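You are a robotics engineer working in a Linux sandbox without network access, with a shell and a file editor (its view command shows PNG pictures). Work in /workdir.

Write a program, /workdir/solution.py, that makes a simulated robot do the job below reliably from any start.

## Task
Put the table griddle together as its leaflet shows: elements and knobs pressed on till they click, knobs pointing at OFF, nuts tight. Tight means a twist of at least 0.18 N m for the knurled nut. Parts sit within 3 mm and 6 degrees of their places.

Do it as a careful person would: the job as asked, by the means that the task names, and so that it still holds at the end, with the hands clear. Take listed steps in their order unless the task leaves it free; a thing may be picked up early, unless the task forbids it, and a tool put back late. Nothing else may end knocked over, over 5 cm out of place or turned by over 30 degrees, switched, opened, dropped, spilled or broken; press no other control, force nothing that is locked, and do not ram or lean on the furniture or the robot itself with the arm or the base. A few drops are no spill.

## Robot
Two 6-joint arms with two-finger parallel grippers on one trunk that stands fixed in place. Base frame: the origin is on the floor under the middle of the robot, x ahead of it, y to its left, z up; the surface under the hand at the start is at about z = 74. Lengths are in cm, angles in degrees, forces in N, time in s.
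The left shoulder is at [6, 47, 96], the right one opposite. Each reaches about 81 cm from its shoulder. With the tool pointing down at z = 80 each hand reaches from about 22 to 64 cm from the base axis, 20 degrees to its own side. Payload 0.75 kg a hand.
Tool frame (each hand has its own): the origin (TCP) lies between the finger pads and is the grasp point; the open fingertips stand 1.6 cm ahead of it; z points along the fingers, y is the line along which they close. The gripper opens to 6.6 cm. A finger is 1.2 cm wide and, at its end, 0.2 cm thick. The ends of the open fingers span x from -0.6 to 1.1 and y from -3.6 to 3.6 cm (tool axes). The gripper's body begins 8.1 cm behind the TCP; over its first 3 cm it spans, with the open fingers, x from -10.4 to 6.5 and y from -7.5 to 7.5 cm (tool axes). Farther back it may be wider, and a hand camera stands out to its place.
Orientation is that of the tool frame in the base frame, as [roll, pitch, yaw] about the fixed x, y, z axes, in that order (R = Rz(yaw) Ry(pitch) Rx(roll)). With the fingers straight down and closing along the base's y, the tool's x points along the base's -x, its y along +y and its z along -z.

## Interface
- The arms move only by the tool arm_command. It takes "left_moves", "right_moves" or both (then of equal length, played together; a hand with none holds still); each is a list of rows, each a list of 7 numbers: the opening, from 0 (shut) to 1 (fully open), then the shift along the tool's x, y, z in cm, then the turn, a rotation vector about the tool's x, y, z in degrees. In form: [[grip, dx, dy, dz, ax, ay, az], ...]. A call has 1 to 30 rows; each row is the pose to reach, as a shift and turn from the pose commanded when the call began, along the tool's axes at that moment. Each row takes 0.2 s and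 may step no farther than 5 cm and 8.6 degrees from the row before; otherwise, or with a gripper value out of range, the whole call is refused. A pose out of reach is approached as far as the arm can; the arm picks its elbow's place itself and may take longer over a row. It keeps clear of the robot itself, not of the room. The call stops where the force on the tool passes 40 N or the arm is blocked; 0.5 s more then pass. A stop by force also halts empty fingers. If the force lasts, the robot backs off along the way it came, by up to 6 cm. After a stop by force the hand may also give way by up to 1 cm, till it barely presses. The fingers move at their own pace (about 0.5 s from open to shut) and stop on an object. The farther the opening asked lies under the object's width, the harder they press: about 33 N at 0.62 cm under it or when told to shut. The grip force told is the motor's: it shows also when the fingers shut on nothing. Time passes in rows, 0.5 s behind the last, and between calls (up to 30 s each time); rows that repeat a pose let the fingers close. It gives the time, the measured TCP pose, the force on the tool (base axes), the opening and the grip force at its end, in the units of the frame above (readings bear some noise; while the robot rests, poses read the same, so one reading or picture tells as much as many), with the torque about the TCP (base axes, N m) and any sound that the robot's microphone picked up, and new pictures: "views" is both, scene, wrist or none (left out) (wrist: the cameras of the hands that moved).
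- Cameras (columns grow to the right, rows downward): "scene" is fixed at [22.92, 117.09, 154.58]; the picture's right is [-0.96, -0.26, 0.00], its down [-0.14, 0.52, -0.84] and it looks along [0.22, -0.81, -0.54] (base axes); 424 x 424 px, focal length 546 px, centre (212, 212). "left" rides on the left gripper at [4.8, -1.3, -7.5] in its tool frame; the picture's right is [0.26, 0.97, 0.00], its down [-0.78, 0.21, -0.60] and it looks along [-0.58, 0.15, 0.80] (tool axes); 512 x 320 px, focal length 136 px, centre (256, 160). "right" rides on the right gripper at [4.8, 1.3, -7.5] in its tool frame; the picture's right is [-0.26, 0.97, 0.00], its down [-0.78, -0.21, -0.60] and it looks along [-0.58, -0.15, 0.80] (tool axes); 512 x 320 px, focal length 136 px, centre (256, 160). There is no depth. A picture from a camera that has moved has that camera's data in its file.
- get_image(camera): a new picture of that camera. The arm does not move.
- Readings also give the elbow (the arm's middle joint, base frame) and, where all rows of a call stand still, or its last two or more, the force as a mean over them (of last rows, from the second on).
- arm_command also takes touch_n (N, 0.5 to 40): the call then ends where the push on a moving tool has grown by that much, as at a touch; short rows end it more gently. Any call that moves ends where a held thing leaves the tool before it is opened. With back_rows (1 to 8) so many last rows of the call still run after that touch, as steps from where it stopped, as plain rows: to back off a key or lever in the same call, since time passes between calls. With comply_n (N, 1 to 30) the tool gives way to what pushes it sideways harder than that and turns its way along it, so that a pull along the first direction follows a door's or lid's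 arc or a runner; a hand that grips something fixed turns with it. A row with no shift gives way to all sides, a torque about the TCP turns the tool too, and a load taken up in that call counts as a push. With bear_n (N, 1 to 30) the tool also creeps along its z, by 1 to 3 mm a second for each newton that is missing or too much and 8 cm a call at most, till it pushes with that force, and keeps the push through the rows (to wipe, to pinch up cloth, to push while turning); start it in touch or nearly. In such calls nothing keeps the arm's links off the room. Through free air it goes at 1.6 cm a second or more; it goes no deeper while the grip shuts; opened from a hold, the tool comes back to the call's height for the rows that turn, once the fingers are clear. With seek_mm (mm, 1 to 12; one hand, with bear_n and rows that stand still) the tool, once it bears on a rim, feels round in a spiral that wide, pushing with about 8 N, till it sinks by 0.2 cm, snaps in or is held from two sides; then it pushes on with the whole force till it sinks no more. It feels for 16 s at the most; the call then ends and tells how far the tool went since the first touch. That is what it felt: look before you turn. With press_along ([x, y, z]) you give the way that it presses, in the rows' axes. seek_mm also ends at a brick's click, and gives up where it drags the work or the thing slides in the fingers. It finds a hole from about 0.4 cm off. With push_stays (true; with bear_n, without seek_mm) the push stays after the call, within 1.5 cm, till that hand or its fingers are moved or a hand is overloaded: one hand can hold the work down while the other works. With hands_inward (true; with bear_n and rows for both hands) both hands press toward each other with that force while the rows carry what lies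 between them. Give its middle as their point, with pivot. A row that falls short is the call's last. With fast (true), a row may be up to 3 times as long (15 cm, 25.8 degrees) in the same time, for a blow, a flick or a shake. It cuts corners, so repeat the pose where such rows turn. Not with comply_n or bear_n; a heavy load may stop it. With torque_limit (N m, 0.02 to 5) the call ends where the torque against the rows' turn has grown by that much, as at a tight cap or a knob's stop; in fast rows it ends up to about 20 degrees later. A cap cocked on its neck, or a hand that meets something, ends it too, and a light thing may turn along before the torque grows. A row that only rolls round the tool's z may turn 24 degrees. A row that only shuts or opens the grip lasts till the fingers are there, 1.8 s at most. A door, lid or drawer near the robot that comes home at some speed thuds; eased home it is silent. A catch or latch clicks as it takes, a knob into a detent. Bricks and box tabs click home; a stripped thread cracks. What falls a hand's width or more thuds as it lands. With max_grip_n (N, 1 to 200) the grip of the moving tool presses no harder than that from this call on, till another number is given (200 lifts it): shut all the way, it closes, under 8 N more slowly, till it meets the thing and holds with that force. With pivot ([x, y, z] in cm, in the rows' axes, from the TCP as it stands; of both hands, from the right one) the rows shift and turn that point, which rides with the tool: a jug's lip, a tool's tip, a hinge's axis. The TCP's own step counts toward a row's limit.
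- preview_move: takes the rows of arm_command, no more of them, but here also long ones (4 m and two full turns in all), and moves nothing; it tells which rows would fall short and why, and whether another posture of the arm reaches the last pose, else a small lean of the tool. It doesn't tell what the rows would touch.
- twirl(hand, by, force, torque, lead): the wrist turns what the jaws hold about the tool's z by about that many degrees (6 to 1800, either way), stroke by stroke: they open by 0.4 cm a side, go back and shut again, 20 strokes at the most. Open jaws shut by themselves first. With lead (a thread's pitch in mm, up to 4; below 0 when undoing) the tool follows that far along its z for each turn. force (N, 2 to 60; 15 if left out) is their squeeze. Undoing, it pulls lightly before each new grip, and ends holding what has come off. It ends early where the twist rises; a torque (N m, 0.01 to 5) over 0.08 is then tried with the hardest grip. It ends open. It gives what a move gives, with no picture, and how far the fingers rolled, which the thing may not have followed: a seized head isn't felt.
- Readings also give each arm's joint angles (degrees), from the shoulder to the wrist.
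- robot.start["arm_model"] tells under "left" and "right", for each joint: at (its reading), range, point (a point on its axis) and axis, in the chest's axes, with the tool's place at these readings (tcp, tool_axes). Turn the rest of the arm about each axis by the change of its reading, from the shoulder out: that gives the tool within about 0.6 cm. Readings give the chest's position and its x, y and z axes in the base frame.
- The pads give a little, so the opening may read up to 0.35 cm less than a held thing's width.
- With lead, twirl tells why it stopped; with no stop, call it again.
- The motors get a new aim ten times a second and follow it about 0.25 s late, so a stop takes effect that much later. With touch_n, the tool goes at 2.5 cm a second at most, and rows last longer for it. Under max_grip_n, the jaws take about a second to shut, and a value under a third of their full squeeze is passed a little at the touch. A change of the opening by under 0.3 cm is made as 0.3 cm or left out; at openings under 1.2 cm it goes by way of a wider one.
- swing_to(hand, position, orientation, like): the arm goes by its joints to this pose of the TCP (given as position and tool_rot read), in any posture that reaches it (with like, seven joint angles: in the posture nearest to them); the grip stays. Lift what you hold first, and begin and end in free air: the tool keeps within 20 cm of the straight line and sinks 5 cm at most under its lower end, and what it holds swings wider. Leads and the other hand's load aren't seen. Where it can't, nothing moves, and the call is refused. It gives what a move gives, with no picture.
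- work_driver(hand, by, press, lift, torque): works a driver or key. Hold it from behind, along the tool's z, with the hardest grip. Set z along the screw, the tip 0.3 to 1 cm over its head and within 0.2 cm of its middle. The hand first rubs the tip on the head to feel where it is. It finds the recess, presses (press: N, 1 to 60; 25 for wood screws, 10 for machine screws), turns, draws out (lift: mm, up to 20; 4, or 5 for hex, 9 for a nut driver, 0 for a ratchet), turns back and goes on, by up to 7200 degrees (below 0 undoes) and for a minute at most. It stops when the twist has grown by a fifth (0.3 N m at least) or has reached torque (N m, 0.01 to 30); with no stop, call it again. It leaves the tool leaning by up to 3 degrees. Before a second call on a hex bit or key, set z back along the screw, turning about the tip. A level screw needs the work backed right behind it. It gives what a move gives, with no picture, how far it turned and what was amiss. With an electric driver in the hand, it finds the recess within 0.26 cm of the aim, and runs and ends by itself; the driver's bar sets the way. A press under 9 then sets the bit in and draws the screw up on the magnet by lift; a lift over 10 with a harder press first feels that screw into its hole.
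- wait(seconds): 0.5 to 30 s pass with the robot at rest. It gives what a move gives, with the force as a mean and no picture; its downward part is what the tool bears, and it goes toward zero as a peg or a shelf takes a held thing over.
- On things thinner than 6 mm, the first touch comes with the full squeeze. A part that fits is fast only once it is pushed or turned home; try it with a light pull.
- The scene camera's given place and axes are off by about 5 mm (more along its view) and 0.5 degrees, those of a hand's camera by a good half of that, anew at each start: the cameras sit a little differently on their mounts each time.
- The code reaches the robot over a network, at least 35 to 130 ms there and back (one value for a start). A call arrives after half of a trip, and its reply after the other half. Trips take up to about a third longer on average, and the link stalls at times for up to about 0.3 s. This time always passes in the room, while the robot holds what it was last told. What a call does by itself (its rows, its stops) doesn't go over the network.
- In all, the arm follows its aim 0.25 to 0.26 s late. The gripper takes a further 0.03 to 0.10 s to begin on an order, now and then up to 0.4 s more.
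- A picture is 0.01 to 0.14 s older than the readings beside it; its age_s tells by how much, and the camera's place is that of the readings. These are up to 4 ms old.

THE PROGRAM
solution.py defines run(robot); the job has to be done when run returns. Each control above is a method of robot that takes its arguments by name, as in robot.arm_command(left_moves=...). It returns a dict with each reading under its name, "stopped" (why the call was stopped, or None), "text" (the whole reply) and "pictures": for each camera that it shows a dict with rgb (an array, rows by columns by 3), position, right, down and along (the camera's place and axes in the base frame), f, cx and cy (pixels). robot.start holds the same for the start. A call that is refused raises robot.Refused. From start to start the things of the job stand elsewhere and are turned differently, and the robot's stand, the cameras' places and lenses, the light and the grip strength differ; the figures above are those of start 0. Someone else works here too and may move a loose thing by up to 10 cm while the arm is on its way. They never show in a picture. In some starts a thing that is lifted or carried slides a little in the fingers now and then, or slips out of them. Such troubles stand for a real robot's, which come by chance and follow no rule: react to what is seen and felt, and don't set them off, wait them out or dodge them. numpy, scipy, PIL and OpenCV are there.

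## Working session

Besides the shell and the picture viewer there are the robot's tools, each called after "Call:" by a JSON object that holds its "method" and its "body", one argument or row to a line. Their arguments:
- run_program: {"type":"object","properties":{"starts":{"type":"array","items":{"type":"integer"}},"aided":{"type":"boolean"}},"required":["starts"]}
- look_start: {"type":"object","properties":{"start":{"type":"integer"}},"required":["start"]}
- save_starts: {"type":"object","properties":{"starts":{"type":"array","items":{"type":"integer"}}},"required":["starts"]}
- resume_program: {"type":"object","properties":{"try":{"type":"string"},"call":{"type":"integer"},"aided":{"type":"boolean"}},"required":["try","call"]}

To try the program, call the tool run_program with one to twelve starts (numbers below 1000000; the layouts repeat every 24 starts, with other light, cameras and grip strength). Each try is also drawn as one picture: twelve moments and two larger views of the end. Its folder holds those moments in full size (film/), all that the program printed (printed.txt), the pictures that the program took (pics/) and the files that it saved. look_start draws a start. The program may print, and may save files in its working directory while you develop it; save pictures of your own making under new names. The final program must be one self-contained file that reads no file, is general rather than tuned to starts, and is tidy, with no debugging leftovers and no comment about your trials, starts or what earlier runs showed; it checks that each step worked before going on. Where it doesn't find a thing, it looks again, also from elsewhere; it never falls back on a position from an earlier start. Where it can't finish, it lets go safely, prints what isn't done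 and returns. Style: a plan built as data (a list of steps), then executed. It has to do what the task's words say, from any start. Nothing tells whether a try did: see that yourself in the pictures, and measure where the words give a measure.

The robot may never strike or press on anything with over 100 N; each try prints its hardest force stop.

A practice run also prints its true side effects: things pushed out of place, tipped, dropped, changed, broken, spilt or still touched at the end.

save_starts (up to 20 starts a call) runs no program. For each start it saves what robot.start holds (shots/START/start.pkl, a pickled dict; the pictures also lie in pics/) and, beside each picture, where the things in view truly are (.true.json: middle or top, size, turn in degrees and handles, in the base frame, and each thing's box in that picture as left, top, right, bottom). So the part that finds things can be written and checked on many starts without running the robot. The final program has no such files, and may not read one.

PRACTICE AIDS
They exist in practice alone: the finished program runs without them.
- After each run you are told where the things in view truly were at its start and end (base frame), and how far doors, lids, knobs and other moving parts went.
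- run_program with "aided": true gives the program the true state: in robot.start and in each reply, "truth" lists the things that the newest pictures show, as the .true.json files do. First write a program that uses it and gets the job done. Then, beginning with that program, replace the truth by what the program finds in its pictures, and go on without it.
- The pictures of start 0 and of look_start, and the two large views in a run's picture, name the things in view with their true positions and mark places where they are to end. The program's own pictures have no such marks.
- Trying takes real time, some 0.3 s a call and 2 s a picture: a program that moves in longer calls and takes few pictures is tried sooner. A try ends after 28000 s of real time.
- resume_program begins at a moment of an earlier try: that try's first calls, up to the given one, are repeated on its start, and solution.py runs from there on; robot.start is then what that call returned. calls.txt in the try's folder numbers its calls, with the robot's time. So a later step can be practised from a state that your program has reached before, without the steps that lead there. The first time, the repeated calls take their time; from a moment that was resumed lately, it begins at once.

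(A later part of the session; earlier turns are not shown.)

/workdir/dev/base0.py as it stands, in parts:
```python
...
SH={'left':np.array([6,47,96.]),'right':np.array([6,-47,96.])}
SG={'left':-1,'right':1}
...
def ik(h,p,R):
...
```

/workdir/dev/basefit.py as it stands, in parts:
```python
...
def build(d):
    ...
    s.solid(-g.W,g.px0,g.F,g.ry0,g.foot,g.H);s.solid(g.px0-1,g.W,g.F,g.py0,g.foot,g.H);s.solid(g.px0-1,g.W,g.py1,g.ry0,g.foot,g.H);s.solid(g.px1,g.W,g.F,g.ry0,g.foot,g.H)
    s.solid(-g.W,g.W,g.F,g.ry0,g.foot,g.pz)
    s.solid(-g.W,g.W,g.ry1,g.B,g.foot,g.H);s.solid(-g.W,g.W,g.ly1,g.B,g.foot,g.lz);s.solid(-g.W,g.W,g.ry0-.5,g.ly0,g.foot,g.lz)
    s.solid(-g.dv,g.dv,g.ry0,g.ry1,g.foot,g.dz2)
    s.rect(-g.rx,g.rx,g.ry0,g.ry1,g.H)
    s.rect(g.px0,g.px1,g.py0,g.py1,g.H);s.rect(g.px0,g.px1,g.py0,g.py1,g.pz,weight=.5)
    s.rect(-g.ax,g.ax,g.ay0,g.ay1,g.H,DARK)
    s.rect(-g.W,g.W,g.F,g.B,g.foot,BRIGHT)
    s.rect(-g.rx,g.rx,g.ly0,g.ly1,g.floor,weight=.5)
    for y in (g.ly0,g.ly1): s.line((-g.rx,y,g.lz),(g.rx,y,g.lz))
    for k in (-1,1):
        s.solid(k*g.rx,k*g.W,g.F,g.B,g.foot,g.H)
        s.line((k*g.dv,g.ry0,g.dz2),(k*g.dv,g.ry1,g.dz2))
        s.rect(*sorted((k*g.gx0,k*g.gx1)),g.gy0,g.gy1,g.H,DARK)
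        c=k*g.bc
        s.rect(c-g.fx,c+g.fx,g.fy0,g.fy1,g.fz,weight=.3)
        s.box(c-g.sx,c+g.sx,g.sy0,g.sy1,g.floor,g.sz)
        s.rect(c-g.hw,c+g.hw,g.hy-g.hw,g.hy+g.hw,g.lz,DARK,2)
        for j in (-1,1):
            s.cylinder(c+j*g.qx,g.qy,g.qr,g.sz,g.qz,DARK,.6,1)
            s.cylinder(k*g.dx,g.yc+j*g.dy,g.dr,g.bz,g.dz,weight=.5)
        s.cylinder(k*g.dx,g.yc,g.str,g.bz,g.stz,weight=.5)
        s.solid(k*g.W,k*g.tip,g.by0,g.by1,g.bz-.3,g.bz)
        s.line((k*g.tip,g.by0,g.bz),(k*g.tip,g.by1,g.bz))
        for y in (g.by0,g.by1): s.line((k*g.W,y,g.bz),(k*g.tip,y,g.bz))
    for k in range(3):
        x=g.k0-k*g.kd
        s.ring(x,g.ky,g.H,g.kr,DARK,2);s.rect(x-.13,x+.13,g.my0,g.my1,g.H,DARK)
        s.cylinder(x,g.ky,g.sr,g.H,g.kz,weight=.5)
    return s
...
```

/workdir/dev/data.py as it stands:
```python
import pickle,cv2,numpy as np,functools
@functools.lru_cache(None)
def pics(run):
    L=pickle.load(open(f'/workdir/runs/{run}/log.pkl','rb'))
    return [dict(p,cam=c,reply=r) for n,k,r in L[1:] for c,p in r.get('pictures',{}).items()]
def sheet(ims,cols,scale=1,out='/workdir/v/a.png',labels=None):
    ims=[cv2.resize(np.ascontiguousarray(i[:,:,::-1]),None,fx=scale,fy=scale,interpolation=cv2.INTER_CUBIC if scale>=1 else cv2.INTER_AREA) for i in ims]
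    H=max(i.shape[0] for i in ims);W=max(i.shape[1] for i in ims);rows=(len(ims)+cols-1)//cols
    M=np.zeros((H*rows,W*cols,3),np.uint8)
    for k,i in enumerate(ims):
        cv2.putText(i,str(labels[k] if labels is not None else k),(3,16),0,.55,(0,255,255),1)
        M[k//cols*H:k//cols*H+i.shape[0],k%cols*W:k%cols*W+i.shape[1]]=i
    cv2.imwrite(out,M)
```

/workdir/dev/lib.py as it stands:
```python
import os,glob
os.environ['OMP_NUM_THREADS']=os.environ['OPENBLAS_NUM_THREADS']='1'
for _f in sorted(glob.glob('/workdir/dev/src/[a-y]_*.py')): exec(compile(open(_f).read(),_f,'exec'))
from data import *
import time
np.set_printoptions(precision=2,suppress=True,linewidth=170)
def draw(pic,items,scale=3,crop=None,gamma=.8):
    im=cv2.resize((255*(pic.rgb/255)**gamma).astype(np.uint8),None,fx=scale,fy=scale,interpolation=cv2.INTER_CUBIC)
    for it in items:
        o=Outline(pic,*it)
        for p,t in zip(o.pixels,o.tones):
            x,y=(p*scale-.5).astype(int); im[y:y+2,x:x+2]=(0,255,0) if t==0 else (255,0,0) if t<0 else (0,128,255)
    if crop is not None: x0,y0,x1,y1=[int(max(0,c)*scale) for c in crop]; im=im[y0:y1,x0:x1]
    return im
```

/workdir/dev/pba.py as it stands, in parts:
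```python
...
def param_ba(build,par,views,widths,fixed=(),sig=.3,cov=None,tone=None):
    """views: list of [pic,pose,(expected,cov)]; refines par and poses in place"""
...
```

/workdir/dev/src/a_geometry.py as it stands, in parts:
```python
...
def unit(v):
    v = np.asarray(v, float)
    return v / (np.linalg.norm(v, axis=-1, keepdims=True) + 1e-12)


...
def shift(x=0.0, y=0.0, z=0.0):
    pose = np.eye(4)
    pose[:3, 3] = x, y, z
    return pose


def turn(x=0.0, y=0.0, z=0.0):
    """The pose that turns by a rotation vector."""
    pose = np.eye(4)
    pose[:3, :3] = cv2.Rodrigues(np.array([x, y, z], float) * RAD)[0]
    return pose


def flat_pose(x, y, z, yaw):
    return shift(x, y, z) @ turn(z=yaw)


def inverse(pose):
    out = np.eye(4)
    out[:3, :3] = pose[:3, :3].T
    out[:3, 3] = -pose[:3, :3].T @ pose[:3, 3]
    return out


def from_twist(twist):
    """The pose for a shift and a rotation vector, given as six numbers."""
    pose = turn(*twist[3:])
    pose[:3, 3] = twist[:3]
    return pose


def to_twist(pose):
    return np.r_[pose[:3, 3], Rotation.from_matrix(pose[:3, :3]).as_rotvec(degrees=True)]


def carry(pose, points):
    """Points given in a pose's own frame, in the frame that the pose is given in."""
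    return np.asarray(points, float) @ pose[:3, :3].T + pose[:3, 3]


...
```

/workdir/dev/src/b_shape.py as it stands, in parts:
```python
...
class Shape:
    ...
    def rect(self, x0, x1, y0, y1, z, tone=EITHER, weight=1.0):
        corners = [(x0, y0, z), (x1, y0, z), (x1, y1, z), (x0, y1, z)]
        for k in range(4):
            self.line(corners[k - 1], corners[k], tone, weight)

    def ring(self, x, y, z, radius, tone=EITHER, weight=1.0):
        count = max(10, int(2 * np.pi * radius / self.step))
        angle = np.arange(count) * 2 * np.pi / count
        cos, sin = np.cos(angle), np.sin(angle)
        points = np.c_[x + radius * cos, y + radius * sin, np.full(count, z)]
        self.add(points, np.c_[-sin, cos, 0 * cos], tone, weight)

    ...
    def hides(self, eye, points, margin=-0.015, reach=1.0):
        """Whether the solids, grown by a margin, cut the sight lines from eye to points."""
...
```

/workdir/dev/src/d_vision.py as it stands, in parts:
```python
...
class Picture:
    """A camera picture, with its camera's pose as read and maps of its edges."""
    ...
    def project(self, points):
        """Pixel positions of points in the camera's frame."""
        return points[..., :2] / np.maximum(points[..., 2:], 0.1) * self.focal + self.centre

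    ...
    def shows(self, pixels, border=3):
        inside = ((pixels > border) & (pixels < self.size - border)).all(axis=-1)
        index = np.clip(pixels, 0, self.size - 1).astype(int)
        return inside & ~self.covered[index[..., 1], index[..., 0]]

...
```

View /workdir/v/a.png

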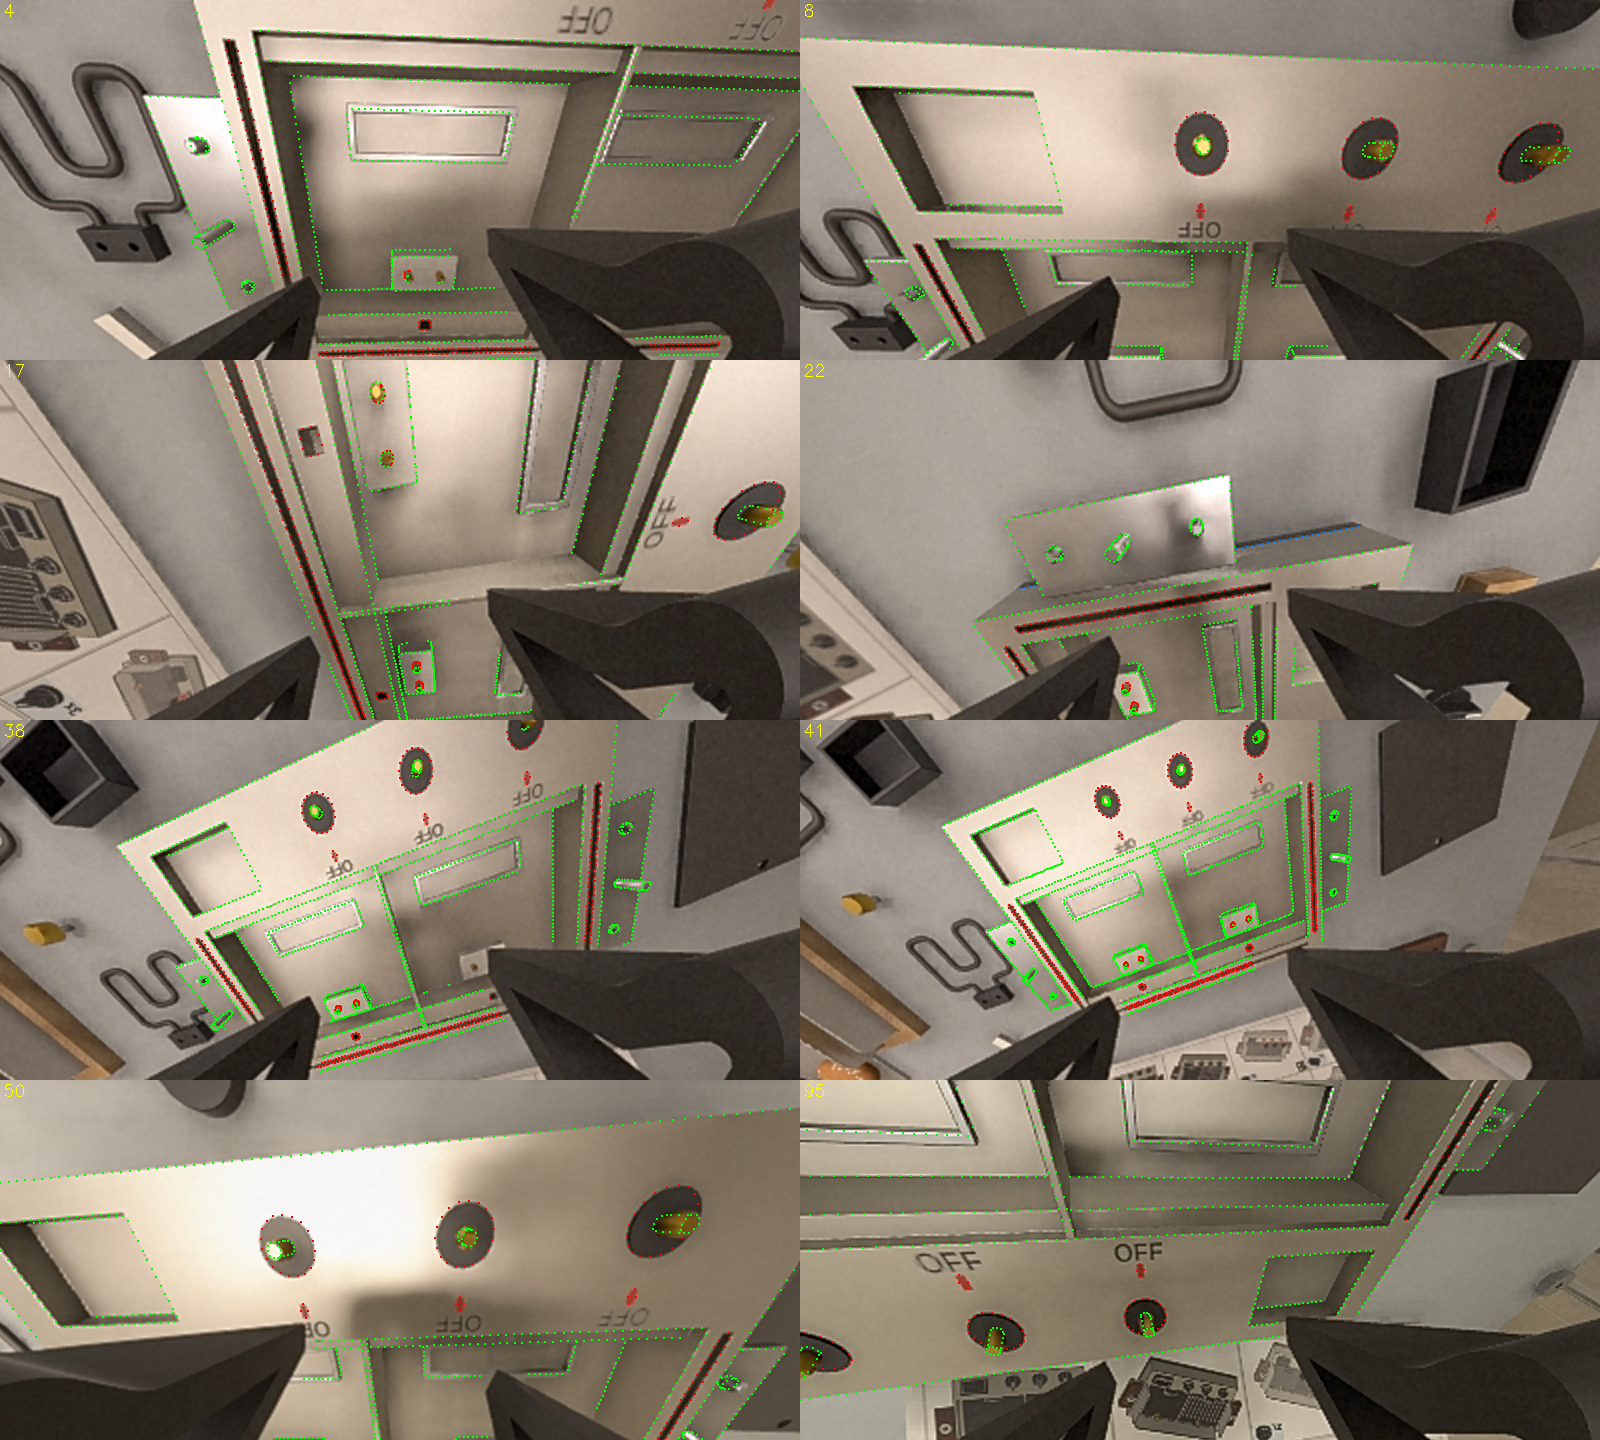

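```bash
cd /workdir/dev; python3 - <<'E'
s=open('basefit.py').read()
s=s.replace("s.rect(c-g.fx,c+g.fx,g.fy0,g.fy1,g.fz,weight=.3)","s.rect(c-g.fx,c+g.fx,g.fy-g.fw,g.fy+g.fw,g.fz,weight=.3);s.rect(c-g.fx-g.ft,c+g.fx+g.ft,g.fy-g.fw-g.ft,g.fy+g.fw+g.ft,g.fz,weight=.3)")
s=s.replace("    s.rect(-g.rx,g.rx,g.ly0","    s.rect(-g.W+g.ins,g.W-g.ins,g.F+g.ins,g.B-g.ins,g.z0,DARK)\n    s.rect(-g.rx,g.rx,g.ly0")
s=s.replace("s.ring(x,g.ky,g.H,g.kr,DARK,2)","s.ring(x,g.ky,g.kh,g.kr,DARK,2)")
open('basefit.py','w').write(s)
E
cat > bf3.py <<'E'
from basefit import *
from pba import *
par,poses,Q=pickle.load(open('bf1.pkl','rb'))
del par['fy0'],par['fy1']
par.update(fx=3.65,fy=-1.59,fw=.85,ft=.25,fz=2.05,z0=-.3,ins=0,kh=5.3,dz=4.55,dr=.29,stz=6.3,str=.3,sr=.3,kz=6.3,focal=135.76)
V=[]
for run in ('004_start5','004_start4','004_start3'):
    P=pics(run);m=np.percentile(np.array([p['rgb'][...,1] for p in P]),70,axis=0)<95
    m=cv2.dilate(m.astype(np.uint8),np.ones((7,7)))>0
    for i,p in enumerate(P):
        pic=Picture(p);pic.covered=m;V.append([pic,poses[len(V)]])
Q=param_ba(build,par,V,[2,1.5,1.2,1,1,1,1,.8,.8,.8,.8],fixed=('tip','B','H','focal','str','sr','dr','ins'))
pickle.dump((par,[v[1] for v in V],Q),open('bf2.pkl','wb'))
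s=build(par);ims=[]
def near(pt,n,r,side=False):
    c=[]
    for pic,pose in V:
        a=carry(pose,pt);px=pic.project(a);eye=inverse(pose)[:3,3]
        if a[2]>2 and pic.shows(px+np.array([[0,0],[r*.7,r*.7],[-r*.7,r*.7],[0,-r]])).all() and not s.hides(eye,np.array([pt])+[0,0,.6])[0]: c.append((a[2]*(unit(eye-pt)[2]**2 if side else 1),px,pic,pose))
    for _,px,pic,pose in sorted(c,key=lambda x:x[0])[:n]:
        for it in ([],[(s,pose)]): ims.append(draw(pic,it,120/r,(*(px-r),*(px+r))))
near((2.1,-7.6,5.9),2,15);near((-3.7,-7.6,5.9),3,15);near((-9.5,-7.6,5.9),3,15);near((2.1,-7.6,5.9),4,15,1);near((16,2,5.9),2,40,1);near((-16,2,5.9),2,40,1);near((6.3,5.1,3),2,24);near((6.3,5.1,3),2,24,1);near((9.8,-1.6,2),2,24,1);near((14.5,-7,0),2,30,1)
sheet(ims,8)
E
python3 bf3.py
```

```text
q 0.7841144690542156 rms 0.2937331868165358
W=14.149,F=-9.905,rx=12.641,ry0=-4.296,ry1=8.344,gx0=13.212,gx1=13.578,gy0=-4.064,gy1=8.118,by0=-2.734,by1=6.788,bz=3.878,bc=6.324,fx=3.658,fz=1.948,sx=1.884,sy0=4.046,sy1=6.218,sz=2.842,hy=7.546,hw=0.349,lz=4.652,ly0=-3.689,ly1=6.737,floor=1.707,dx=16.060,dy=3.208,dz=4.578,yc=2.026,stz=6.354,px0=7.336,px1=12.712,py0=-8.899,py1=-5.287,pz=3.888,k0=2.107,kd=5.821,ky=-7.600,kr=0.918,my0=-5.752,my1=-5.247,ax=12.619,ay0=8.926,ay1=9.281,dv=0.107,dz2=5.199,qx=0.905,qy=5.142,qr=0.233,qz=3.497,foot=1.070,kz=6.242,fy=-1.621,fw=0.912,ft=0.186,z0=-0.160,kh=5.365
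```

View /workdir/v/a.png

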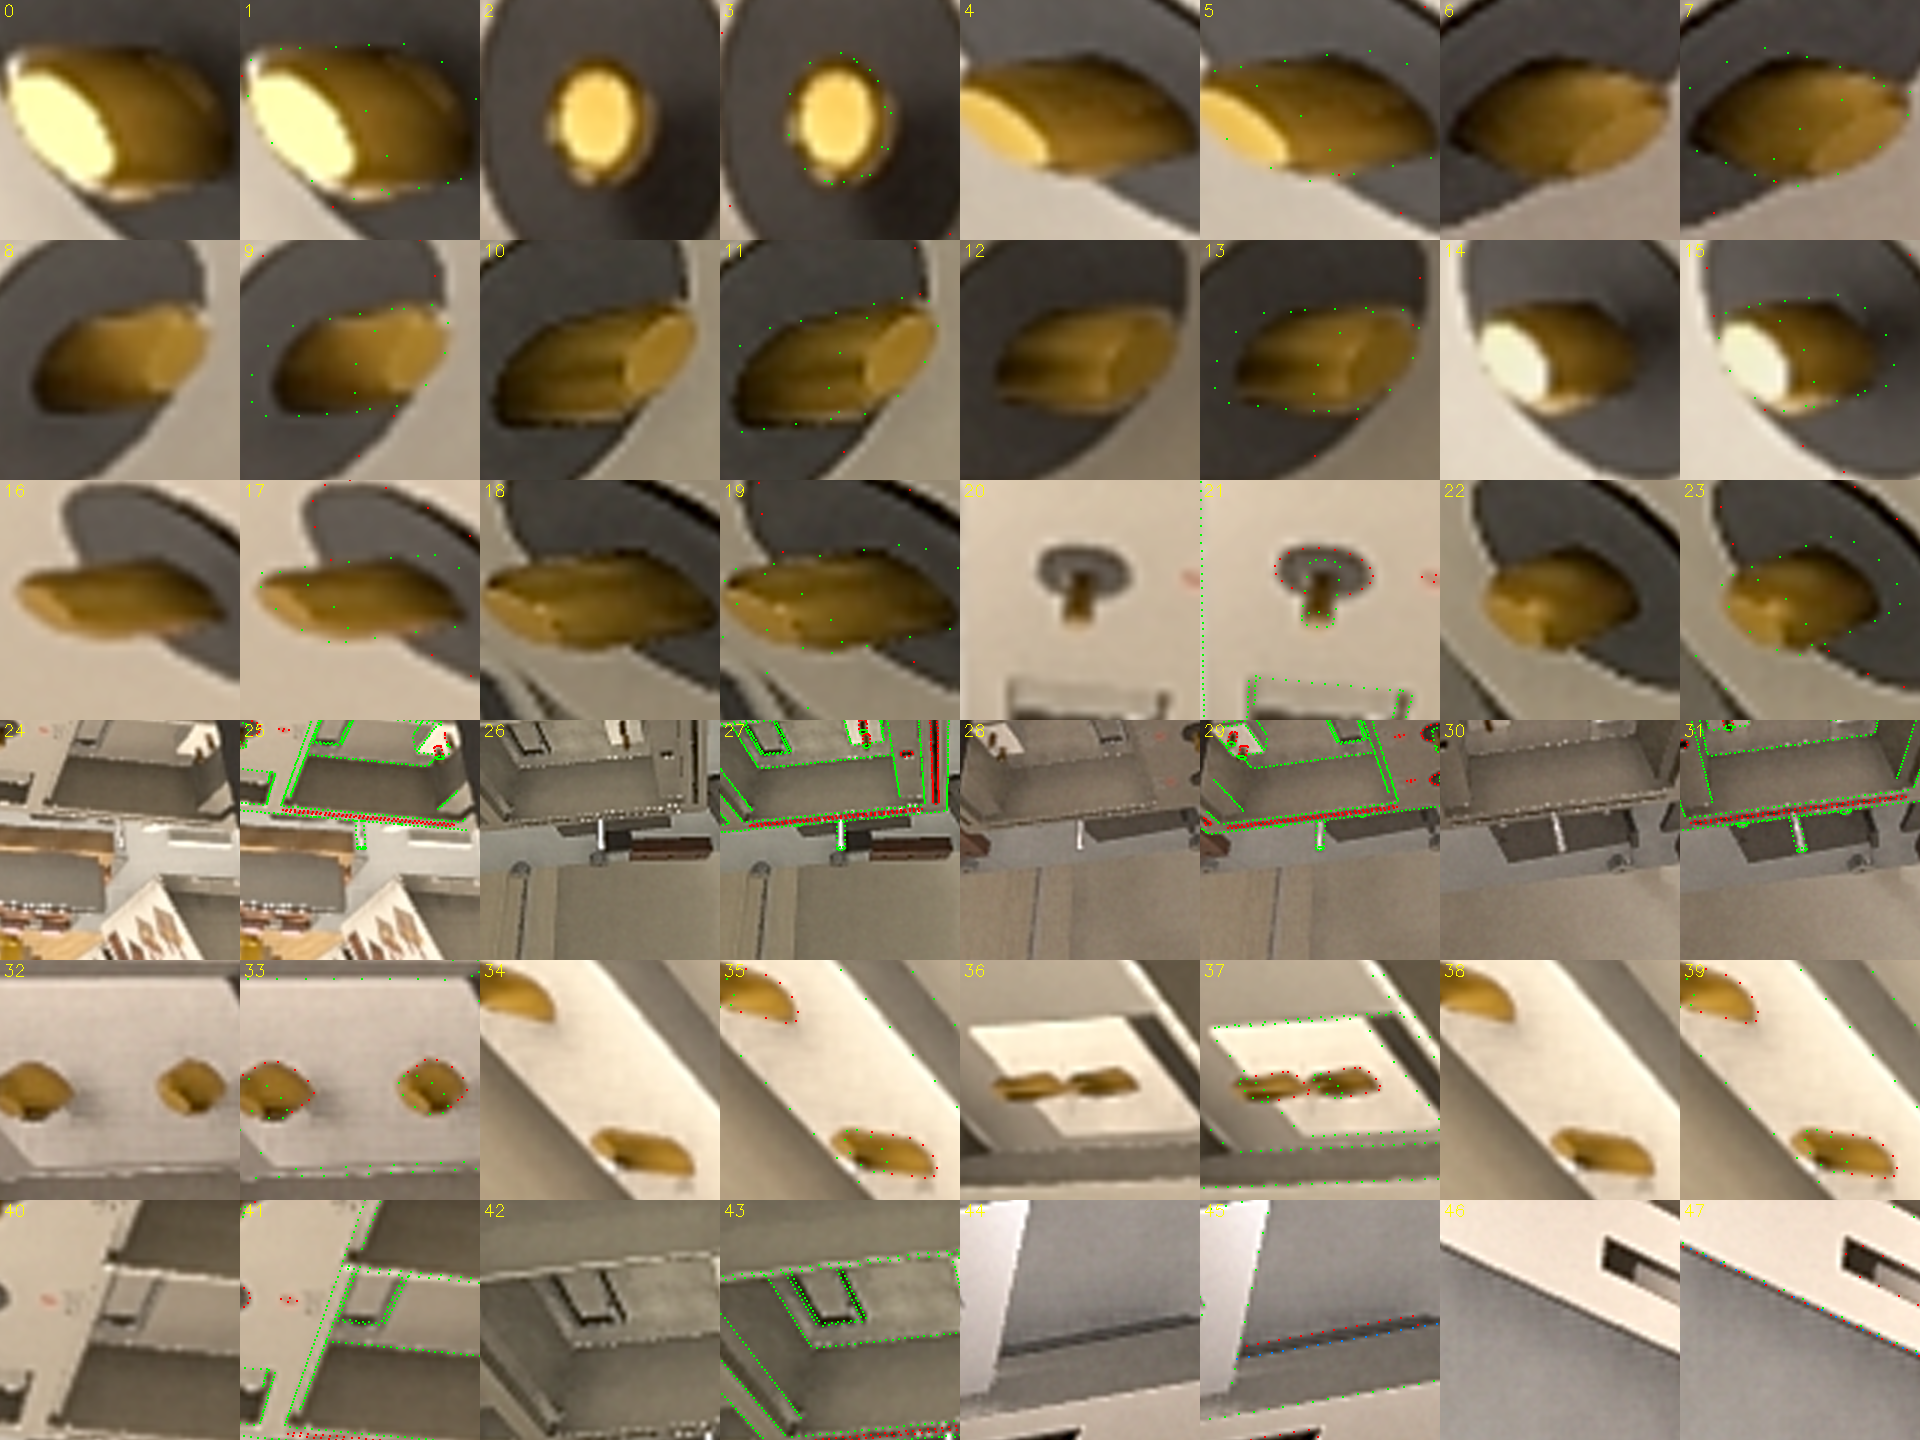

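```bash
cd /workdir/dev; cat > err1.py <<'E'
from lib import *
import base0
from scipy.optimize import least_squares
par,poses,Q=pickle.load(open('bf2.pkl','rb'))
def frames(h,q):
    s=base0.SG[h];T=shift(*base0.SH[h]);out=[]
    for M in (turn(z=s*q[0]),turn(y=q[1]),shift(5.955,0,30)@turn(y=q[2]),shift(0,0,20)@turn(z=s*q[3]),shift(0,0,10)@turn(y=q[4]),shift(0,0,10.47)@turn(z=s*q[5]),shift(0,0,9.505)):
        T=T@M;out.append(T)
    return out
AX=[2,1,1,2,1,2]
def grav(h,q):
    F=frames(h,q);m=[(1,carry(F[1],[2,0,20]),.8),(2,carry(F[2],[0,0,12]),.4),(3,carry(F[3],[0,0,6]),.4),(5,carry(F[5],[0,0,-2]),.7)]
    return np.array([sum(np.cross(p-F[j][:3,3],[0,0,-w*.098])@F[j][:3,AX[j]] for l,p,w in m if l>=j) for j in range(6)])*[1,1,1,base0.SG[h],1,1]
k=0;DATA=[]
for run,b in (('004_start5',(49.7,-10.2,74,-90)),('004_start4',(51.2,10.8,74,-92)),('004_start3',(54.7,-11.6,74,90))):
    D=[]
    for p in pics(run):
        pose=poses[k].copy();k+=1;h=p['cam'];r=p['reply'];pic=Picture(p)
        c=inverse(pose);c[:3,3]=(c[:3,3]+[0,.028,-5.26])*.997+[0,0,5.9]
        C=flat_pose(*b)@c;q=np.delete(r[h+'_joint angles'],2)
        T=shift(*r[h+'_position']);T[:3,:3]=Rotation.from_euler('xyz',r[h+'_tool_rot'],degrees=True).as_matrix()
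        D.append((h,q,T,pic.pose,C))
    DATA.append(D)
if __name__=='__main__':
  for D in DATA[:2]:
    print()
    for h,q,T,Cr,C in D[::2]:
        Tt=C@inverse(Cr)@T
        print(q.round(0),'pos',Tt[:3,3]-T[:3,3],'rotW',to_twist(Tt@inverse(T))[3:].round(1),'rotT',to_twist(inverse(T)@Tt)[3:].round(1),'fk',np.abs(to_twist(inverse(T)@frames(h,q)[-1])).reshape(2,3).max(1))
  for D in DATA:
    h=D[0][0];M=inverse(D[0][2])@D[0][3];Qs=np.array([d[1] for d in D]);G=np.array([grav(h,q) for q in Qs]);S=np.tanh(np.diff(Qs,axis=0,prepend=Qs[:1]))
    for use in ((1,0,0,0),(1,1,0,0),(1,1,1,0),(1,1,1,1)):
        def res(x):
            r=[]
            for (h,q,T,Cr,C),g,s in zip(D,G,S):
                dq=x[:6]+use[1]*x[6:12]*g+use[2]*x[12:18]*s+use[3]*x[18:24]*np.tanh(g*20)
                P=frames(h,q+dq)[-1]@inverse(frames(h,q)[-1])@Cr@from_twist(x[24:30])
                r.append(to_twist(inverse(P)@shift(50,0,0)@flat_pose(*x[30:34])@shift(-50,0,0)@C)*[1,1,1,.2,.2,.2])
            return np.r_[np.ravel(r),x[:24]*.01,x[24:]*.3]
        s=least_squares(res,np.zeros(34));e=s.fun[:-34].reshape(-1,6)/[1,1,1,.2,.2,.2]
        print(use,'rms',np.sqrt((e**2).mean(0)),s.x)
E
python3 err1.py
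```

```text
[22. 52. 48.  0. 80.  3.] pos [ 0.12 -0.14  0.54] rotW [ 2.5  1.4 -3.8] rotT [-2.9  0.4  3.8] fk [0.04 0.05]
[28. 31. 90.  0. 60.  8.] pos [ 0.16 -0.1   0.51] rotW [ 2.2  1.6 -4.7] rotT [-2.7  0.7  4.6] fk [0.03 0.05]
[32. 46. 60.  0. 74. 12.] pos [ 0.18 -0.13  0.52] rotW [ 2.3  2.  -4. ] rotT [-2.8  1.1  4. ] fk [0.04 0.04]
[34. 62. 30.  0. 79. 13.] pos [ 0.14 -0.25  0.54] rotW [ 2.7  2.2 -3.2] rotT [-2.7  0.9  3.8] fk [0.05 0.05]
[41. 45. 64.  0. 72. 20.] pos [ 0.15 -0.15  0.5 ] rotW [ 2.   2.  -4.2] rotT [-2.7  1.2  4.1] fk [0.03 0.06]
[42. 60. 34.  0. 77. 22.] pos [ 0.16 -0.32  0.53] rotW [ 2.4  2.6 -3.4] rotT [-2.5  1.4  3.9] fk [0.05 0.11]
[ 42.  60.  32.   0.  72. -58.] pos [-0.08 -0.05  0.53] rotW [ 2.1  2.8 -3.3] rotT [-1.9 -1.7  4. ] fk [0.04 0.06]
[ 50.  56.  45.  -0.  81. -51.] pos [-0.12  0.1   0.51] rotW [ 1.2  2.7 -3.7] rotT [-2.5 -1.7  3.6] fk [0.02 0.03]
[ 40.  52.  50.  -0.  78. -60.] pos [-0.1   0.07  0.51] rotW [ 1.7  2.4 -3.8] rotT [-2.  -2.   3.8] fk [0.03 0.12]
[ 32.  58.  39.   0.  84. -68.] pos [-0.09  0.07  0.51] rotW [ 1.9  1.9 -3.7] rotT [-1.6 -2.3  3.6] fk [0.05 0.05]
[ 40.  35.  83.   0.  63. -61.] pos [-0.07  0.16  0.5 ] rotW [ 1.4  2.2 -4.6] rotT [-1.9 -1.8  4.5] fk [0.05 0.1 ]
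[ 29.  35.  81.   0.  64. -71.] pos [-0.07  0.17  0.48] rotW [ 1.8  1.8 -4.5] rotT [-1.5 -2.1  4.5] fk [0.06 0.13]
[20. 47. 59.  0. 74. 69.] pos [-0.1  -0.35  0.62] rotW [ 2.   0.3 -4. ] rotT [-1.1  1.7  4. ] fk [0.02 0.06]
[25. 27. 96.  0. 58. 74.] pos [ 0.09 -0.34  0.58] rotW [ 1.9  1.3 -4.7] rotT [-0.3  2.4  4.7] fk [0.03 0.12]
[29. 41. 70.  0. 69. 79.] pos [-0.03 -0.4   0.52] rotW [ 2.2  1.2 -4.2] rotT [-0.6  2.4  4.2] fk [0.05 0.15]
[32. 59. 35.  0. 82. 81.] pos [-0.06 -0.47  0.54] rotW [ 2.5  1.4 -3.4] rotT [-0.6  2.6  3.6] fk [0.01 0.11]
[39. 39. 75.  0. 67. 88.] pos [ 0.01 -0.36  0.53] rotW [ 1.9  1.6 -4.4] rotT [0.  2.6 4.4] fk [0.06 0.09]
[40. 60. 34.  0. 85. 90.] pos [-0.06 -0.46  0.52] rotW [ 2.1  1.7 -3.5] rotT [-0.1  2.6  3.5] fk [0.05 0.02]
[21. 26. 81.  0. 73. 21.] pos [ 0.21 -0.11  0.55] rotW [ 2.6  1.5 -4.1] rotT [-2.6  1.6  4. ] fk [0.05 0.05]
[40. 52. 34.  0. 94. 40.] pos [ 0.16 -0.27  0.54] rotW [ 2.1  2.2 -3.1] rotT [-2.2  2.2  3.1] fk [0.05 0.05]
[32. 32. 54.  0. 94. 31.] pos [ 0.12 -0.15  0.53] rotW [ 2.4  1.8 -3.1] rotT [-2.4  1.8  3.1] fk [0.05 0.13]

[22. 56. 41.  0. 83.  2.] pos [ 0.03 -0.08 -0.47] rotW [-4.5  0.5 -0.7] rotT [ 4.4 -1.   0.7] fk [0.02 0.06]
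[27. 33. 87.  0. 62.  6.] pos [ 0.05 -0.21 -0.49] rotW [-4.   0.6  0.9] rotT [ 4.  -0.8 -0.8] fk [0.05 0.12]
[30. 49. 55.  0. 76. 11.] pos [ 0.02 -0.16 -0.42] rotW [-4.3  1.1 -0.2] rotT [ 4.5 -0.4  0.2] fk [0.05 0.05]
[33. 63. 28.  0. 77. 12.] pos [ 0.12 -0.02 -0.29] rotW [-3.9  1.1 -0.9] rotT [ 4.2 -0.3  0.1] fk [0.05 0.11]
[39. 47. 61.  0. 74. 19.] pos [-0.05 -0.22 -0.39] rotW [-4.2  1.8  0.1] rotT [4.5 0.2 0. ] fk [0.03 0.02]
[40. 64. 25. -0. 81. 21.] pos [ 0.04 -0.08 -0.28] rotW [-3.9  1.7 -1. ] rotT [4.3 0.3 0.3] fk [0.08 0.13]
[ 40.  64.  29.   0.  73. -59.] pos [ 0.   -0.13 -0.2 ] rotW [-3.8  1.4 -0.8] rotT [ 0.8 -4.  -0.2] fk [0.05 0.12]
[ 48.  58.  40.  -0.  83. -52.] pos [-0.3  -0.27 -0.31] rotW [-4.   2.5 -0.6] rotT [ 1.7 -4.4  0.7] fk [0.04 0.12]
[ 39.  54.  44.  -0.  82. -61.] pos [-0.22 -0.26 -0.39] rotW [-4.4  1.6 -0.5] rotT [ 0.9 -4.6  0.5] fk [0.04 0.13]
[ 30.  61.  31.   0.  88. -69.] pos [-0.18 -0.18 -0.39] rotW [-4.6  0.9 -0.9] rotT [ 0.1 -4.7  0.9] fk [0.05 0.01]
[ 38.  36.  80.   0.  64. -62.] pos [-0.2  -0.37 -0.4 ] rotW [-4.1  1.4  0.6] rotT [ 0.6 -4.2 -0.6] fk [0.02 0.08]
[ 28.  37.  77.   0.  66. -72.] pos [-0.08 -0.29 -0.47] rotW [-4.3  0.5  0.5] rotT [-0.2 -4.3 -0.5] fk [0.04 0.04]
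[19. 50. 52.  0. 77. 68.] pos [ 0.07 -0.01 -0.35] rotW [-3.4  0.3 -0.2] rotT [2.  2.8 0.3] fk [0.04 0.05]
[24. 29. 94.  0. 58. 73.] pos [ 0.08 -0.05 -0.41] rotW [-4.   0.8  1.1] rotT [ 1.9  3.6 -1. ] fk [0.02 0.08]
[28. 43. 66.  0. 71. 78.] pos [ 0.    0.01 -0.46] rotW [-4.5  1.   0.1] rotT [ 2.1  4.1 -0.1] fk [0.02 0.06]
[30. 60. 32.  0. 82. 80.] pos [ 0.    0.08 -0.38] rotW [-4.5  1.2 -0.9] rotT [2.  4.3 0.5] fk [0.05 0.06]
[37. 41. 72.  0. 68. 87.] pos [-0.07 -0.08 -0.41] rotW [-4.2  1.7  0.4] rotT [ 1.5  4.3 -0.3] fk [0.04 0.06]
[39. 59. 35.  0. 82. 89.] pos [-0.06  0.04 -0.37] rotW [-4.3  1.8 -0.9] rotT [1.4 4.5 0.6] fk [0.05 0.09]
[20. 29. 78.  1. 74. 20.] pos [ 0.16 -0.19 -0.5 ] rotW [-4.5  0.5 -0.1] rotT [4.5 0.5 0.2] fk [0.02 0.08]
[39. 52. 33.  0. 93. 38.] pos [-0.06 -0.08 -0.37] rotW [-4.2  1.9 -1.5] rotT [4.3 1.9 1.3] fk [0.03 0.1 ]
[30. 36. 48.  0. 97. 30.] pos [-0.03 -0.16 -0.39] rotW [-4.4  1.4 -1.7] rotT [4.4 1.3 1.8] fk [0.03 0.11]
(1, 0, 0, 0) rms [0.04 0.04 0.03 0.15 0.11 0.07] [-0.87  0.23 -0.34  2.69  0.47  2.48 -0.   -0.    0.    0.    0.    0.    0.    0.   -0.   -0.   -0.    0.    0.    0.   -0.   -0.    0.   -0.
 -0.05  0.38 -0.02  0.11  0.25  0.2   0.08  0.18 -0.32 -0.07]
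(1, 1, 0, 0) rms [0.04 0.04 0.03 0.15 0.1  0.07] [-0.88  0.53 -0.44  2.7   0.41  2.46  0.   -0.02  0.02 -0.48 -0.37  0.   -0.    0.   -0.   -0.   -0.    0.    0.   -0.    0.   -0.    0.    0.
 -0.05  0.4  -0.05  0.11  0.26  0.2   0.1   0.19 -0.36 -0.06]
(1, 1, 1, 0) rms [0.03 0.04 0.03 0.15 0.1  0.07] [-0.88  0.54 -0.37  2.69  0.38  2.45  0.   -0.02  0.   -0.14 -0.65 -0.   -0.01 -0.04 -0.07  0.05 -0.04 -0.    0.    0.    0.    0.    0.   -0.
 -0.04  0.39 -0.05  0.12  0.26  0.2   0.1   0.18 -0.39 -0.06]
(1, 1, 1, 1) rms [0.03 0.04 0.03 0.15 0.1  0.07] [-0.88  0.27 -0.19  2.69  0.39  2.45  0.   -0.02 -0.   -0.01 -0.33  0.   -0.01 -0.04 -0.07  0.03 -0.04 -0.    0.    0.27 -0.19 -0.15 -0.04 -0.
 -0.04  0.39 -0.04  0.11  0.26  0.2   0.1   0.18 -0.39 -0.06]
(1, 0, 0, 0) rms [0.04 0.06 0.05 0.2  0.11 0.13] [-1.33  0.07 -0.24  4.62 -0.98 -2.61 -0.    0.   -0.    0.    0.    0.   -0.   -0.   -0.    0.    0.    0.    0.   -0.    0.    0.    0.    0.
 -0.06 -0.12  0.41  0.04  0.14  0.11  0.37 -0.39  0.13 -0.01]
(1, 1, 0, 0) rms [0.04 0.06 0.04 0.19 0.12 0.13] [-1.34  0.94 -0.96  4.64 -1.15 -2.66  0.   -0.07  0.2   0.45 -1.22  0.    0.   -0.    0.    0.   -0.   -0.    0.    0.    0.    0.    0.   -0.
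 -0.05 -0.06  0.32  0.03  0.14  0.11  0.4  -0.39  0.02 -0.03]
(1, 1, 1, 0) rms [0.04 0.05 0.04 0.19 0.12 0.13] [-1.34  0.94 -0.71  4.64 -1.16 -2.67 -0.   -0.07  0.13  0.29 -1.17  0.   -0.01 -0.   -0.03 -0.11  0.01 -0.01 -0.    0.   -0.   -0.   -0.   -0.
 -0.05 -0.06  0.32  0.03  0.14  0.11  0.41 -0.39  0.01 -0.03]
(1, 1, 1, 1) rms [0.04 0.05 0.04 0.19 0.12 0.13] [-1.34  0.47 -0.36  4.64 -1.17 -2.67 -0.   -0.07  0.13  0.01 -1.62 -0.   -0.01 -0.   -0.02 -0.09  0.01 -0.01 -0.    0.47 -0.36  0.18  0.06 -0.
 -0.05 -0.06  0.32  0.04  0.14  0.11  0.41 -0.39  0.01 -0.04]
(1, 0, 0, 0) rms [0.03 0.04 0.03 0.14 0.09 0.09] [-0.56 -0.03  0.11  2.81 -0.72  1.65  0.   -0.    0.    0.   -0.   -0.    0.   -0.   -0.   -0.    0.   -0.    0.   -0.    0.    0.   -0.    0.
  0.09  0.1  -0.   -0.19  0.14  0.1   0.16  0.45 -0.15 -0.21]
(1, 1, 0, 0) rms [0.03 0.04 0.03 0.14 0.08 0.08] [-0.56  0.35 -0.63  2.82 -0.77  1.64 -0.   -0.04  0.23  1.83 -0.88 -0.   -0.   -0.    0.   -0.   -0.    0.   -0.    0.   -0.    0.   -0.   -0.
  0.09  0.13 -0.05 -0.19  0.14  0.1   0.16  0.44 -0.16 -0.21]
(1, 1, 1, 0) rms [0.03 0.04 0.03 0.14 0.09 0.08] [-0.57  0.39 -0.58  2.82 -0.77  1.64 -0.   -0.04  0.21  1.56 -0.83 -0.   -0.    0.01  0.   -0.07  0.01 -0.01 -0.   -0.    0.   -0.   -0.   -0.
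  0.09  0.13 -0.05 -0.2   0.14  0.1   0.16  0.44 -0.15 -0.21]
(1, 1, 1, 1) rms [0.03 0.04 0.03 0.14 0.09 0.08] [-0.57  0.18 -0.28  2.85 -0.79  1.63  0.   -0.04  0.21  0.04 -1.21  0.    0.    0.01  0.    0.01  0.   -0.01  0.    0.18 -0.28  0.83  0.06 -0.
  0.09  0.13 -0.06 -0.18  0.14  0.1   0.15  0.43 -0.14 -0.21]
```

```bash
cd /workdir/dev; cat > err2.py <<'E'
from err1 import *
for D in DATA:
    h=D[0][0]
    for name,sp,sr in (('off',1e-4,1e-4),('pos',.1,1e-4),('rot',1e-4,.5),('both',.1,.5)):
        sg=np.tile([sp]*3+[sr]*3,(6,1))
        for j in range(6): sg[j,3+AX[j]]=3
        sg=np.r_[sg.ravel(),[.3]*6,.05,.05,.1,.3]
        FR=[frames(h,d[1]) for d in D]
        def res(u):
            x=u*sg;r=[];E=[from_twist(x[6*j:6*j+6]) for j in range(7)]
            for (h,q,T,Cr,C),F in zip(D,FR):
                P=np.eye(4)
                for j in range(6): P=P@F[j]@E[j]@inverse(F[j])
                P=P@Cr@E[6]
                r.append(to_twist(inverse(P)@shift(50,0,0)@flat_pose(*x[42:46])@shift(-50,0,0)@C)*[1,1,1,.2,.2,.2]/.02)
            return np.r_[np.ravel(r),u]
        s=least_squares(res,np.zeros(46),max_nfev=6,method='lm' if 0 else 'trf',x_scale=100);e=s.fun[:-46].reshape(-1,6)/[1,1,1,.2,.2,.2]*.02
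        print(name,'rms',np.sqrt((e**2).mean(0)).round(3)*10)
    print((s.x*sg)[:42].reshape(7,6),(s.x*sg)[42:])
E
python3 err2.py
```

```text
off rms [0.37 0.42 0.35 1.47 1.05 0.7 ]
pos rms [0.33 0.37 0.33 1.49 1.04 0.71]
rot rms [0.37 0.38 0.33 1.44 1.04 0.74]
both rms [0.32 0.36 0.31 1.44 1.03 0.74]
[[-0.09 -0.02  0.27  0.25  0.01 -0.69]
 [-0.02 -0.02 -0.1   0.07  0.38 -0.12]
 [-0.   -0.02  0.02  0.24 -0.41  0.08]
 [ 0.01  0.03  0.02 -0.18  0.07  2.73]
 [ 0.02  0.03 -0.02  0.32  0.3   0.06]
 [-0.09 -0.05 -0.02 -0.4  -0.17  2.32]
 [-0.03  0.26 -0.04  0.17 -0.1   0.  ]] [ 0.03  0.04 -0.27 -0.08]
off rms [0.35 0.57 0.47 1.96 1.14 1.33]
pos rms [0.38 0.47 0.38 1.97 1.16 1.3 ]
rot rms [0.41 0.49 0.44 1.93 1.08 0.86]
both rms [0.36 0.43 0.37 1.89 1.09 0.87]
[[-0.1   0.02  0.15 -0.38  0.    0.79]
 [-0.04  0.02 -0.2  -0.25  0.28  0.06]
 [-0.    0.02  0.   -0.09 -0.29 -0.12]
 [-0.02  0.08  0.   -0.17 -0.12 -4.19]
 [-0.01  0.08  0.05 -0.09 -1.05  0.07]
 [-0.01  0.    0.05 -0.14  0.01  2.44]
 [-0.07 -0.18  0.47  0.06  0.04  0.07]] [ 0.23 -0.24 -0.15 -0.05]
off rms [0.29 0.4  0.29 1.43 0.87 0.84]
pos rms [0.3  0.36 0.28 1.39 0.88 0.79]
rot rms [0.27 0.35 0.28 1.39 0.92 0.6 ]
both rms [0.28 0.31 0.26 1.35 0.92 0.57]
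[[-0.04 -0.02  0.14  0.31  0.   -0.23]
 [-0.02 -0.02 -0.09  0.19  0.04 -0.08]
 [ 0.   -0.02 -0.04  0.1   0.11  0.07]
 [-0.01 -0.08 -0.04  0.14 -0.07  2.51]
 [-0.04 -0.08 -0.    0.09 -0.72  0.05]
 [-0.02 -0.   -0.   -0.03 -0.19  1.65]
 [ 0.09  0.05  0.01 -0.05  0.06  0.06]] [ 0.19  0.21 -0.14 -0.35]
```

```bash
cd /workdir/dev; cat > fr1.py <<'E'
from base0 import *
for run in ('004_start5','004_start4'):
    L=pickle.load(open(f'/workdir/runs/{run}/log.pkl','rb'));prev=None;A=[]
    for n,k,r in L[2:]:
        h='left' if 'left_moves' in k else 'right';qc=ik(h,*k['cmd'][h]);q=np.delete(r[h+'_joint angles'],2)
        if prev is not None:
            A.append(np.r_[qc-prev,q-qc])
            if len(A)<14: print((qc-prev).round(0),(q-qc).round(2),np.array(r[h+'_position'])-k['cmd'][h][0],r[h+'_contact_force'])
        prev=qc
    A=np.array(A)
    for j in range(6): print(j,[(round(A[m,6+j].mean(),2),round(A[m,6+j].std(),2),int(m.sum())) for m in (A[:,j]>1.5,A[:,j]<-1.5) if m.any()])
E
python3 fr1.py | sed 's/np.float64//g'
```

```text
[  3. -13.  25.   0. -12.   3.] [-0.04  1.59 -0.68  0.3   0.58 -0.34] [-0.2  -0.01 -1.09] [8.0, 3.6, -1.5]
[  3. -10.  17.   0.  -8.   3.] [-0.11  1.26 -0.55  0.3   0.49 -0.61] [-0.08 -0.03 -0.74] [5.3, 2.7, -2.5]
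[  7.   6. -12.   0.   5.   7.] [ 0.17 -0.36  0.23  0.3   0.13 -0.43] [-0.19  0.14  0.19] [-5.1, -3.3, 1.0]
[ -4.  10. -19.   0.   9.  -4.] [-0.08 -0.23  0.17  0.3   0.06  0.02] [-0.1   0.01  0.13] [-6.7, -4.5, -0.3]
[ -3.  15. -29.   0.  12.  -3.] [-0.16  0.44 -0.83  0.2   0.78 -0.06] [ 0.01 -0.11 -0.02] [-4.4, -2.9, 0.1]
[ 5. -0.  1.  0. -9.  5.] [ 0.06  0.81 -1.68  0.2   1.38 -0.54] [-0.12  0.11 -0.03] [-1.9, -1.2, 1.1]
[ 3. -5.  9. -0.  6.  3.] [ 0.08  2.1  -1.23  0.1   0.43 -0.32] [-0.15  0.03 -1.51] [8.5, 7.3, -2.2]
[  4. -13.  25.   0. -12.   4.] [ 0.12  1.56 -0.57  0.1   0.41 -0.28] [-0.23 -0.05 -1.19] [7.1, 6.0, -2.0]
[  5.  13. -26.   0.  12.   5.] [ 0.09 -0.68  0.91  0.   -0.13 -0.31] [-0.14 -0.09  0.22] [-7.4, -7.3, -0.5]
[-4.  3. -5. -0. -8. -4.] [-0.26  0.04 -0.24  0.    0.6   0.04] [ 0.13 -0.27  0.12] [-2.6, -2.1, 1.1]
[ -3.   0.   1.   0. -11.  -3.] [-0.11  0.09 -0.71 -0.1   0.82 -0.01] [ 0.1  -0.14  0.27] [-1.7, -0.5, 1.3]
[  3.  -0.  -2.  -0.   6. -77.] [-0.11  0.47 -1.13  0.    1.07  0.09] [ 0.04 -0.08  0.05] [-8.2, -6.4, -0.3]
[ 4.  2. -3.  0. 11.  4.] [ 0.31  0.76 -1.65 -0.2   1.09  0.01] [-0.13  0.17  0.04] [-7.5, -8.3, -1.0]
0 [((0.08), (0.11), 23), ((-0.11), (0.09), 18)]
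1 [((-0.19), (0.36), 20), ((1.49), (0.32), 16)]
2 [((-0.6), (0.4), 16), ((0.07), (0.69), 21)]
3 []
4 [((0.22), (0.42), 20), ((0.48), (0.38), 17)]
5 [((-0.35), (0.21), 23), ((0.03), (0.14), 18)]
[  2. -15.  28.   0. -13.   2.] [ 0.05  1.44 -0.28  0.3   0.34 -0.35] [-0.32 -0.03 -1.17] [8.6, -3.7, -2.3]
[  3. -10.  18.   0.  -8.   3.] [-0.1   1.2  -0.32  0.3   0.41 -0.5 ] [-0.18  0.1  -0.79] [7.1, -2.6, -1.8]
[  7.   6. -12.   0.   5.   7.] [ 0.21 -0.43  0.39  0.3  -0.06 -0.29] [-0.21 -0.19  0.19] [-4.9, 3.7, -0.6]
[ -3.  11. -21.   0.  10.  -3.] [-0.05 -0.29  0.25  0.3   0.03  0.15] [-0.06  0.03  0.17] [-6.5, 4.9, -0.1]
[ -3.  11. -21.  -0.   4.  -3.] [-0.09  1.26 -2.78  0.2   1.93  0.11] [0.12 0.01 0.17] [-9.2, 4.9, -0.3]
[ 5.  2. -3.  0. -5.  5.] [ 0.25  1.23 -2.74  0.2   1.82 -0.35] [-0.06 -0.31  0.18] [-3.0, 1.5, 0.8]
[ 3. -1.  2. -0. 11.  3.] [ 0.22  2.16 -2.    0.1   1.14  0.02] [-0.23 -0.14 -1.15] [4.3, -3.2, -2.6]
[  4. -15.  29.   0. -14.   4.] [ 0.24  1.83 -1.01  0.    0.68 -0.06] [-0.24 -0.06 -1.21] [6.8, -5.6, -1.2]
[  5.  14. -28.   0.  13.   5.] [ 0.15  1.07 -2.6   0.    1.33 -0.15] [ 0.15 -0.31  0.28] [-5.1, 3.8, 1.3]
[-4.  3. -6.  0. -7. -4.] [-0.14  1.4  -2.85 -0.1   1.65  0.06] [0.26 0.07 0.11] [2.9, -2.4, 2.1]
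[ -3.  -1.   4.   0. -12.  -3.] [-0.23  1.82 -2.3   0.1   1.58  0.07] [ 0.08  0.18 -0.77] [6.7, -4.0, -0.5]
[  3.  -0.  -2.  -0.   6. -77.] [ 0.02  2.14 -1.2  -0.    0.66  0.22] [-0.18  0.18 -1.76] [1.7, -2.3, -2.3]
[ 4. -1.  3. -0.  6.  4.] [ 0.28  2.56 -2.07 -0.2   0.9  -0.42] [-0.17 -0.09 -1.62] [9.1, -8.3, -1.5]
0 [((0.14), (0.11), 23), ((-0.1), (0.12), 18)]
1 [((0.23), (0.64), 19), ((1.55), (0.34), 14)]
2 [((-0.95), (0.68), 17), ((-0.8), (1.19), 21)]
3 []
4 [((0.45), (0.58), 21), ((0.85), (0.61), 19)]
5 [((-0.26), (0.13), 23), ((0.07), (0.14), 18)]
```

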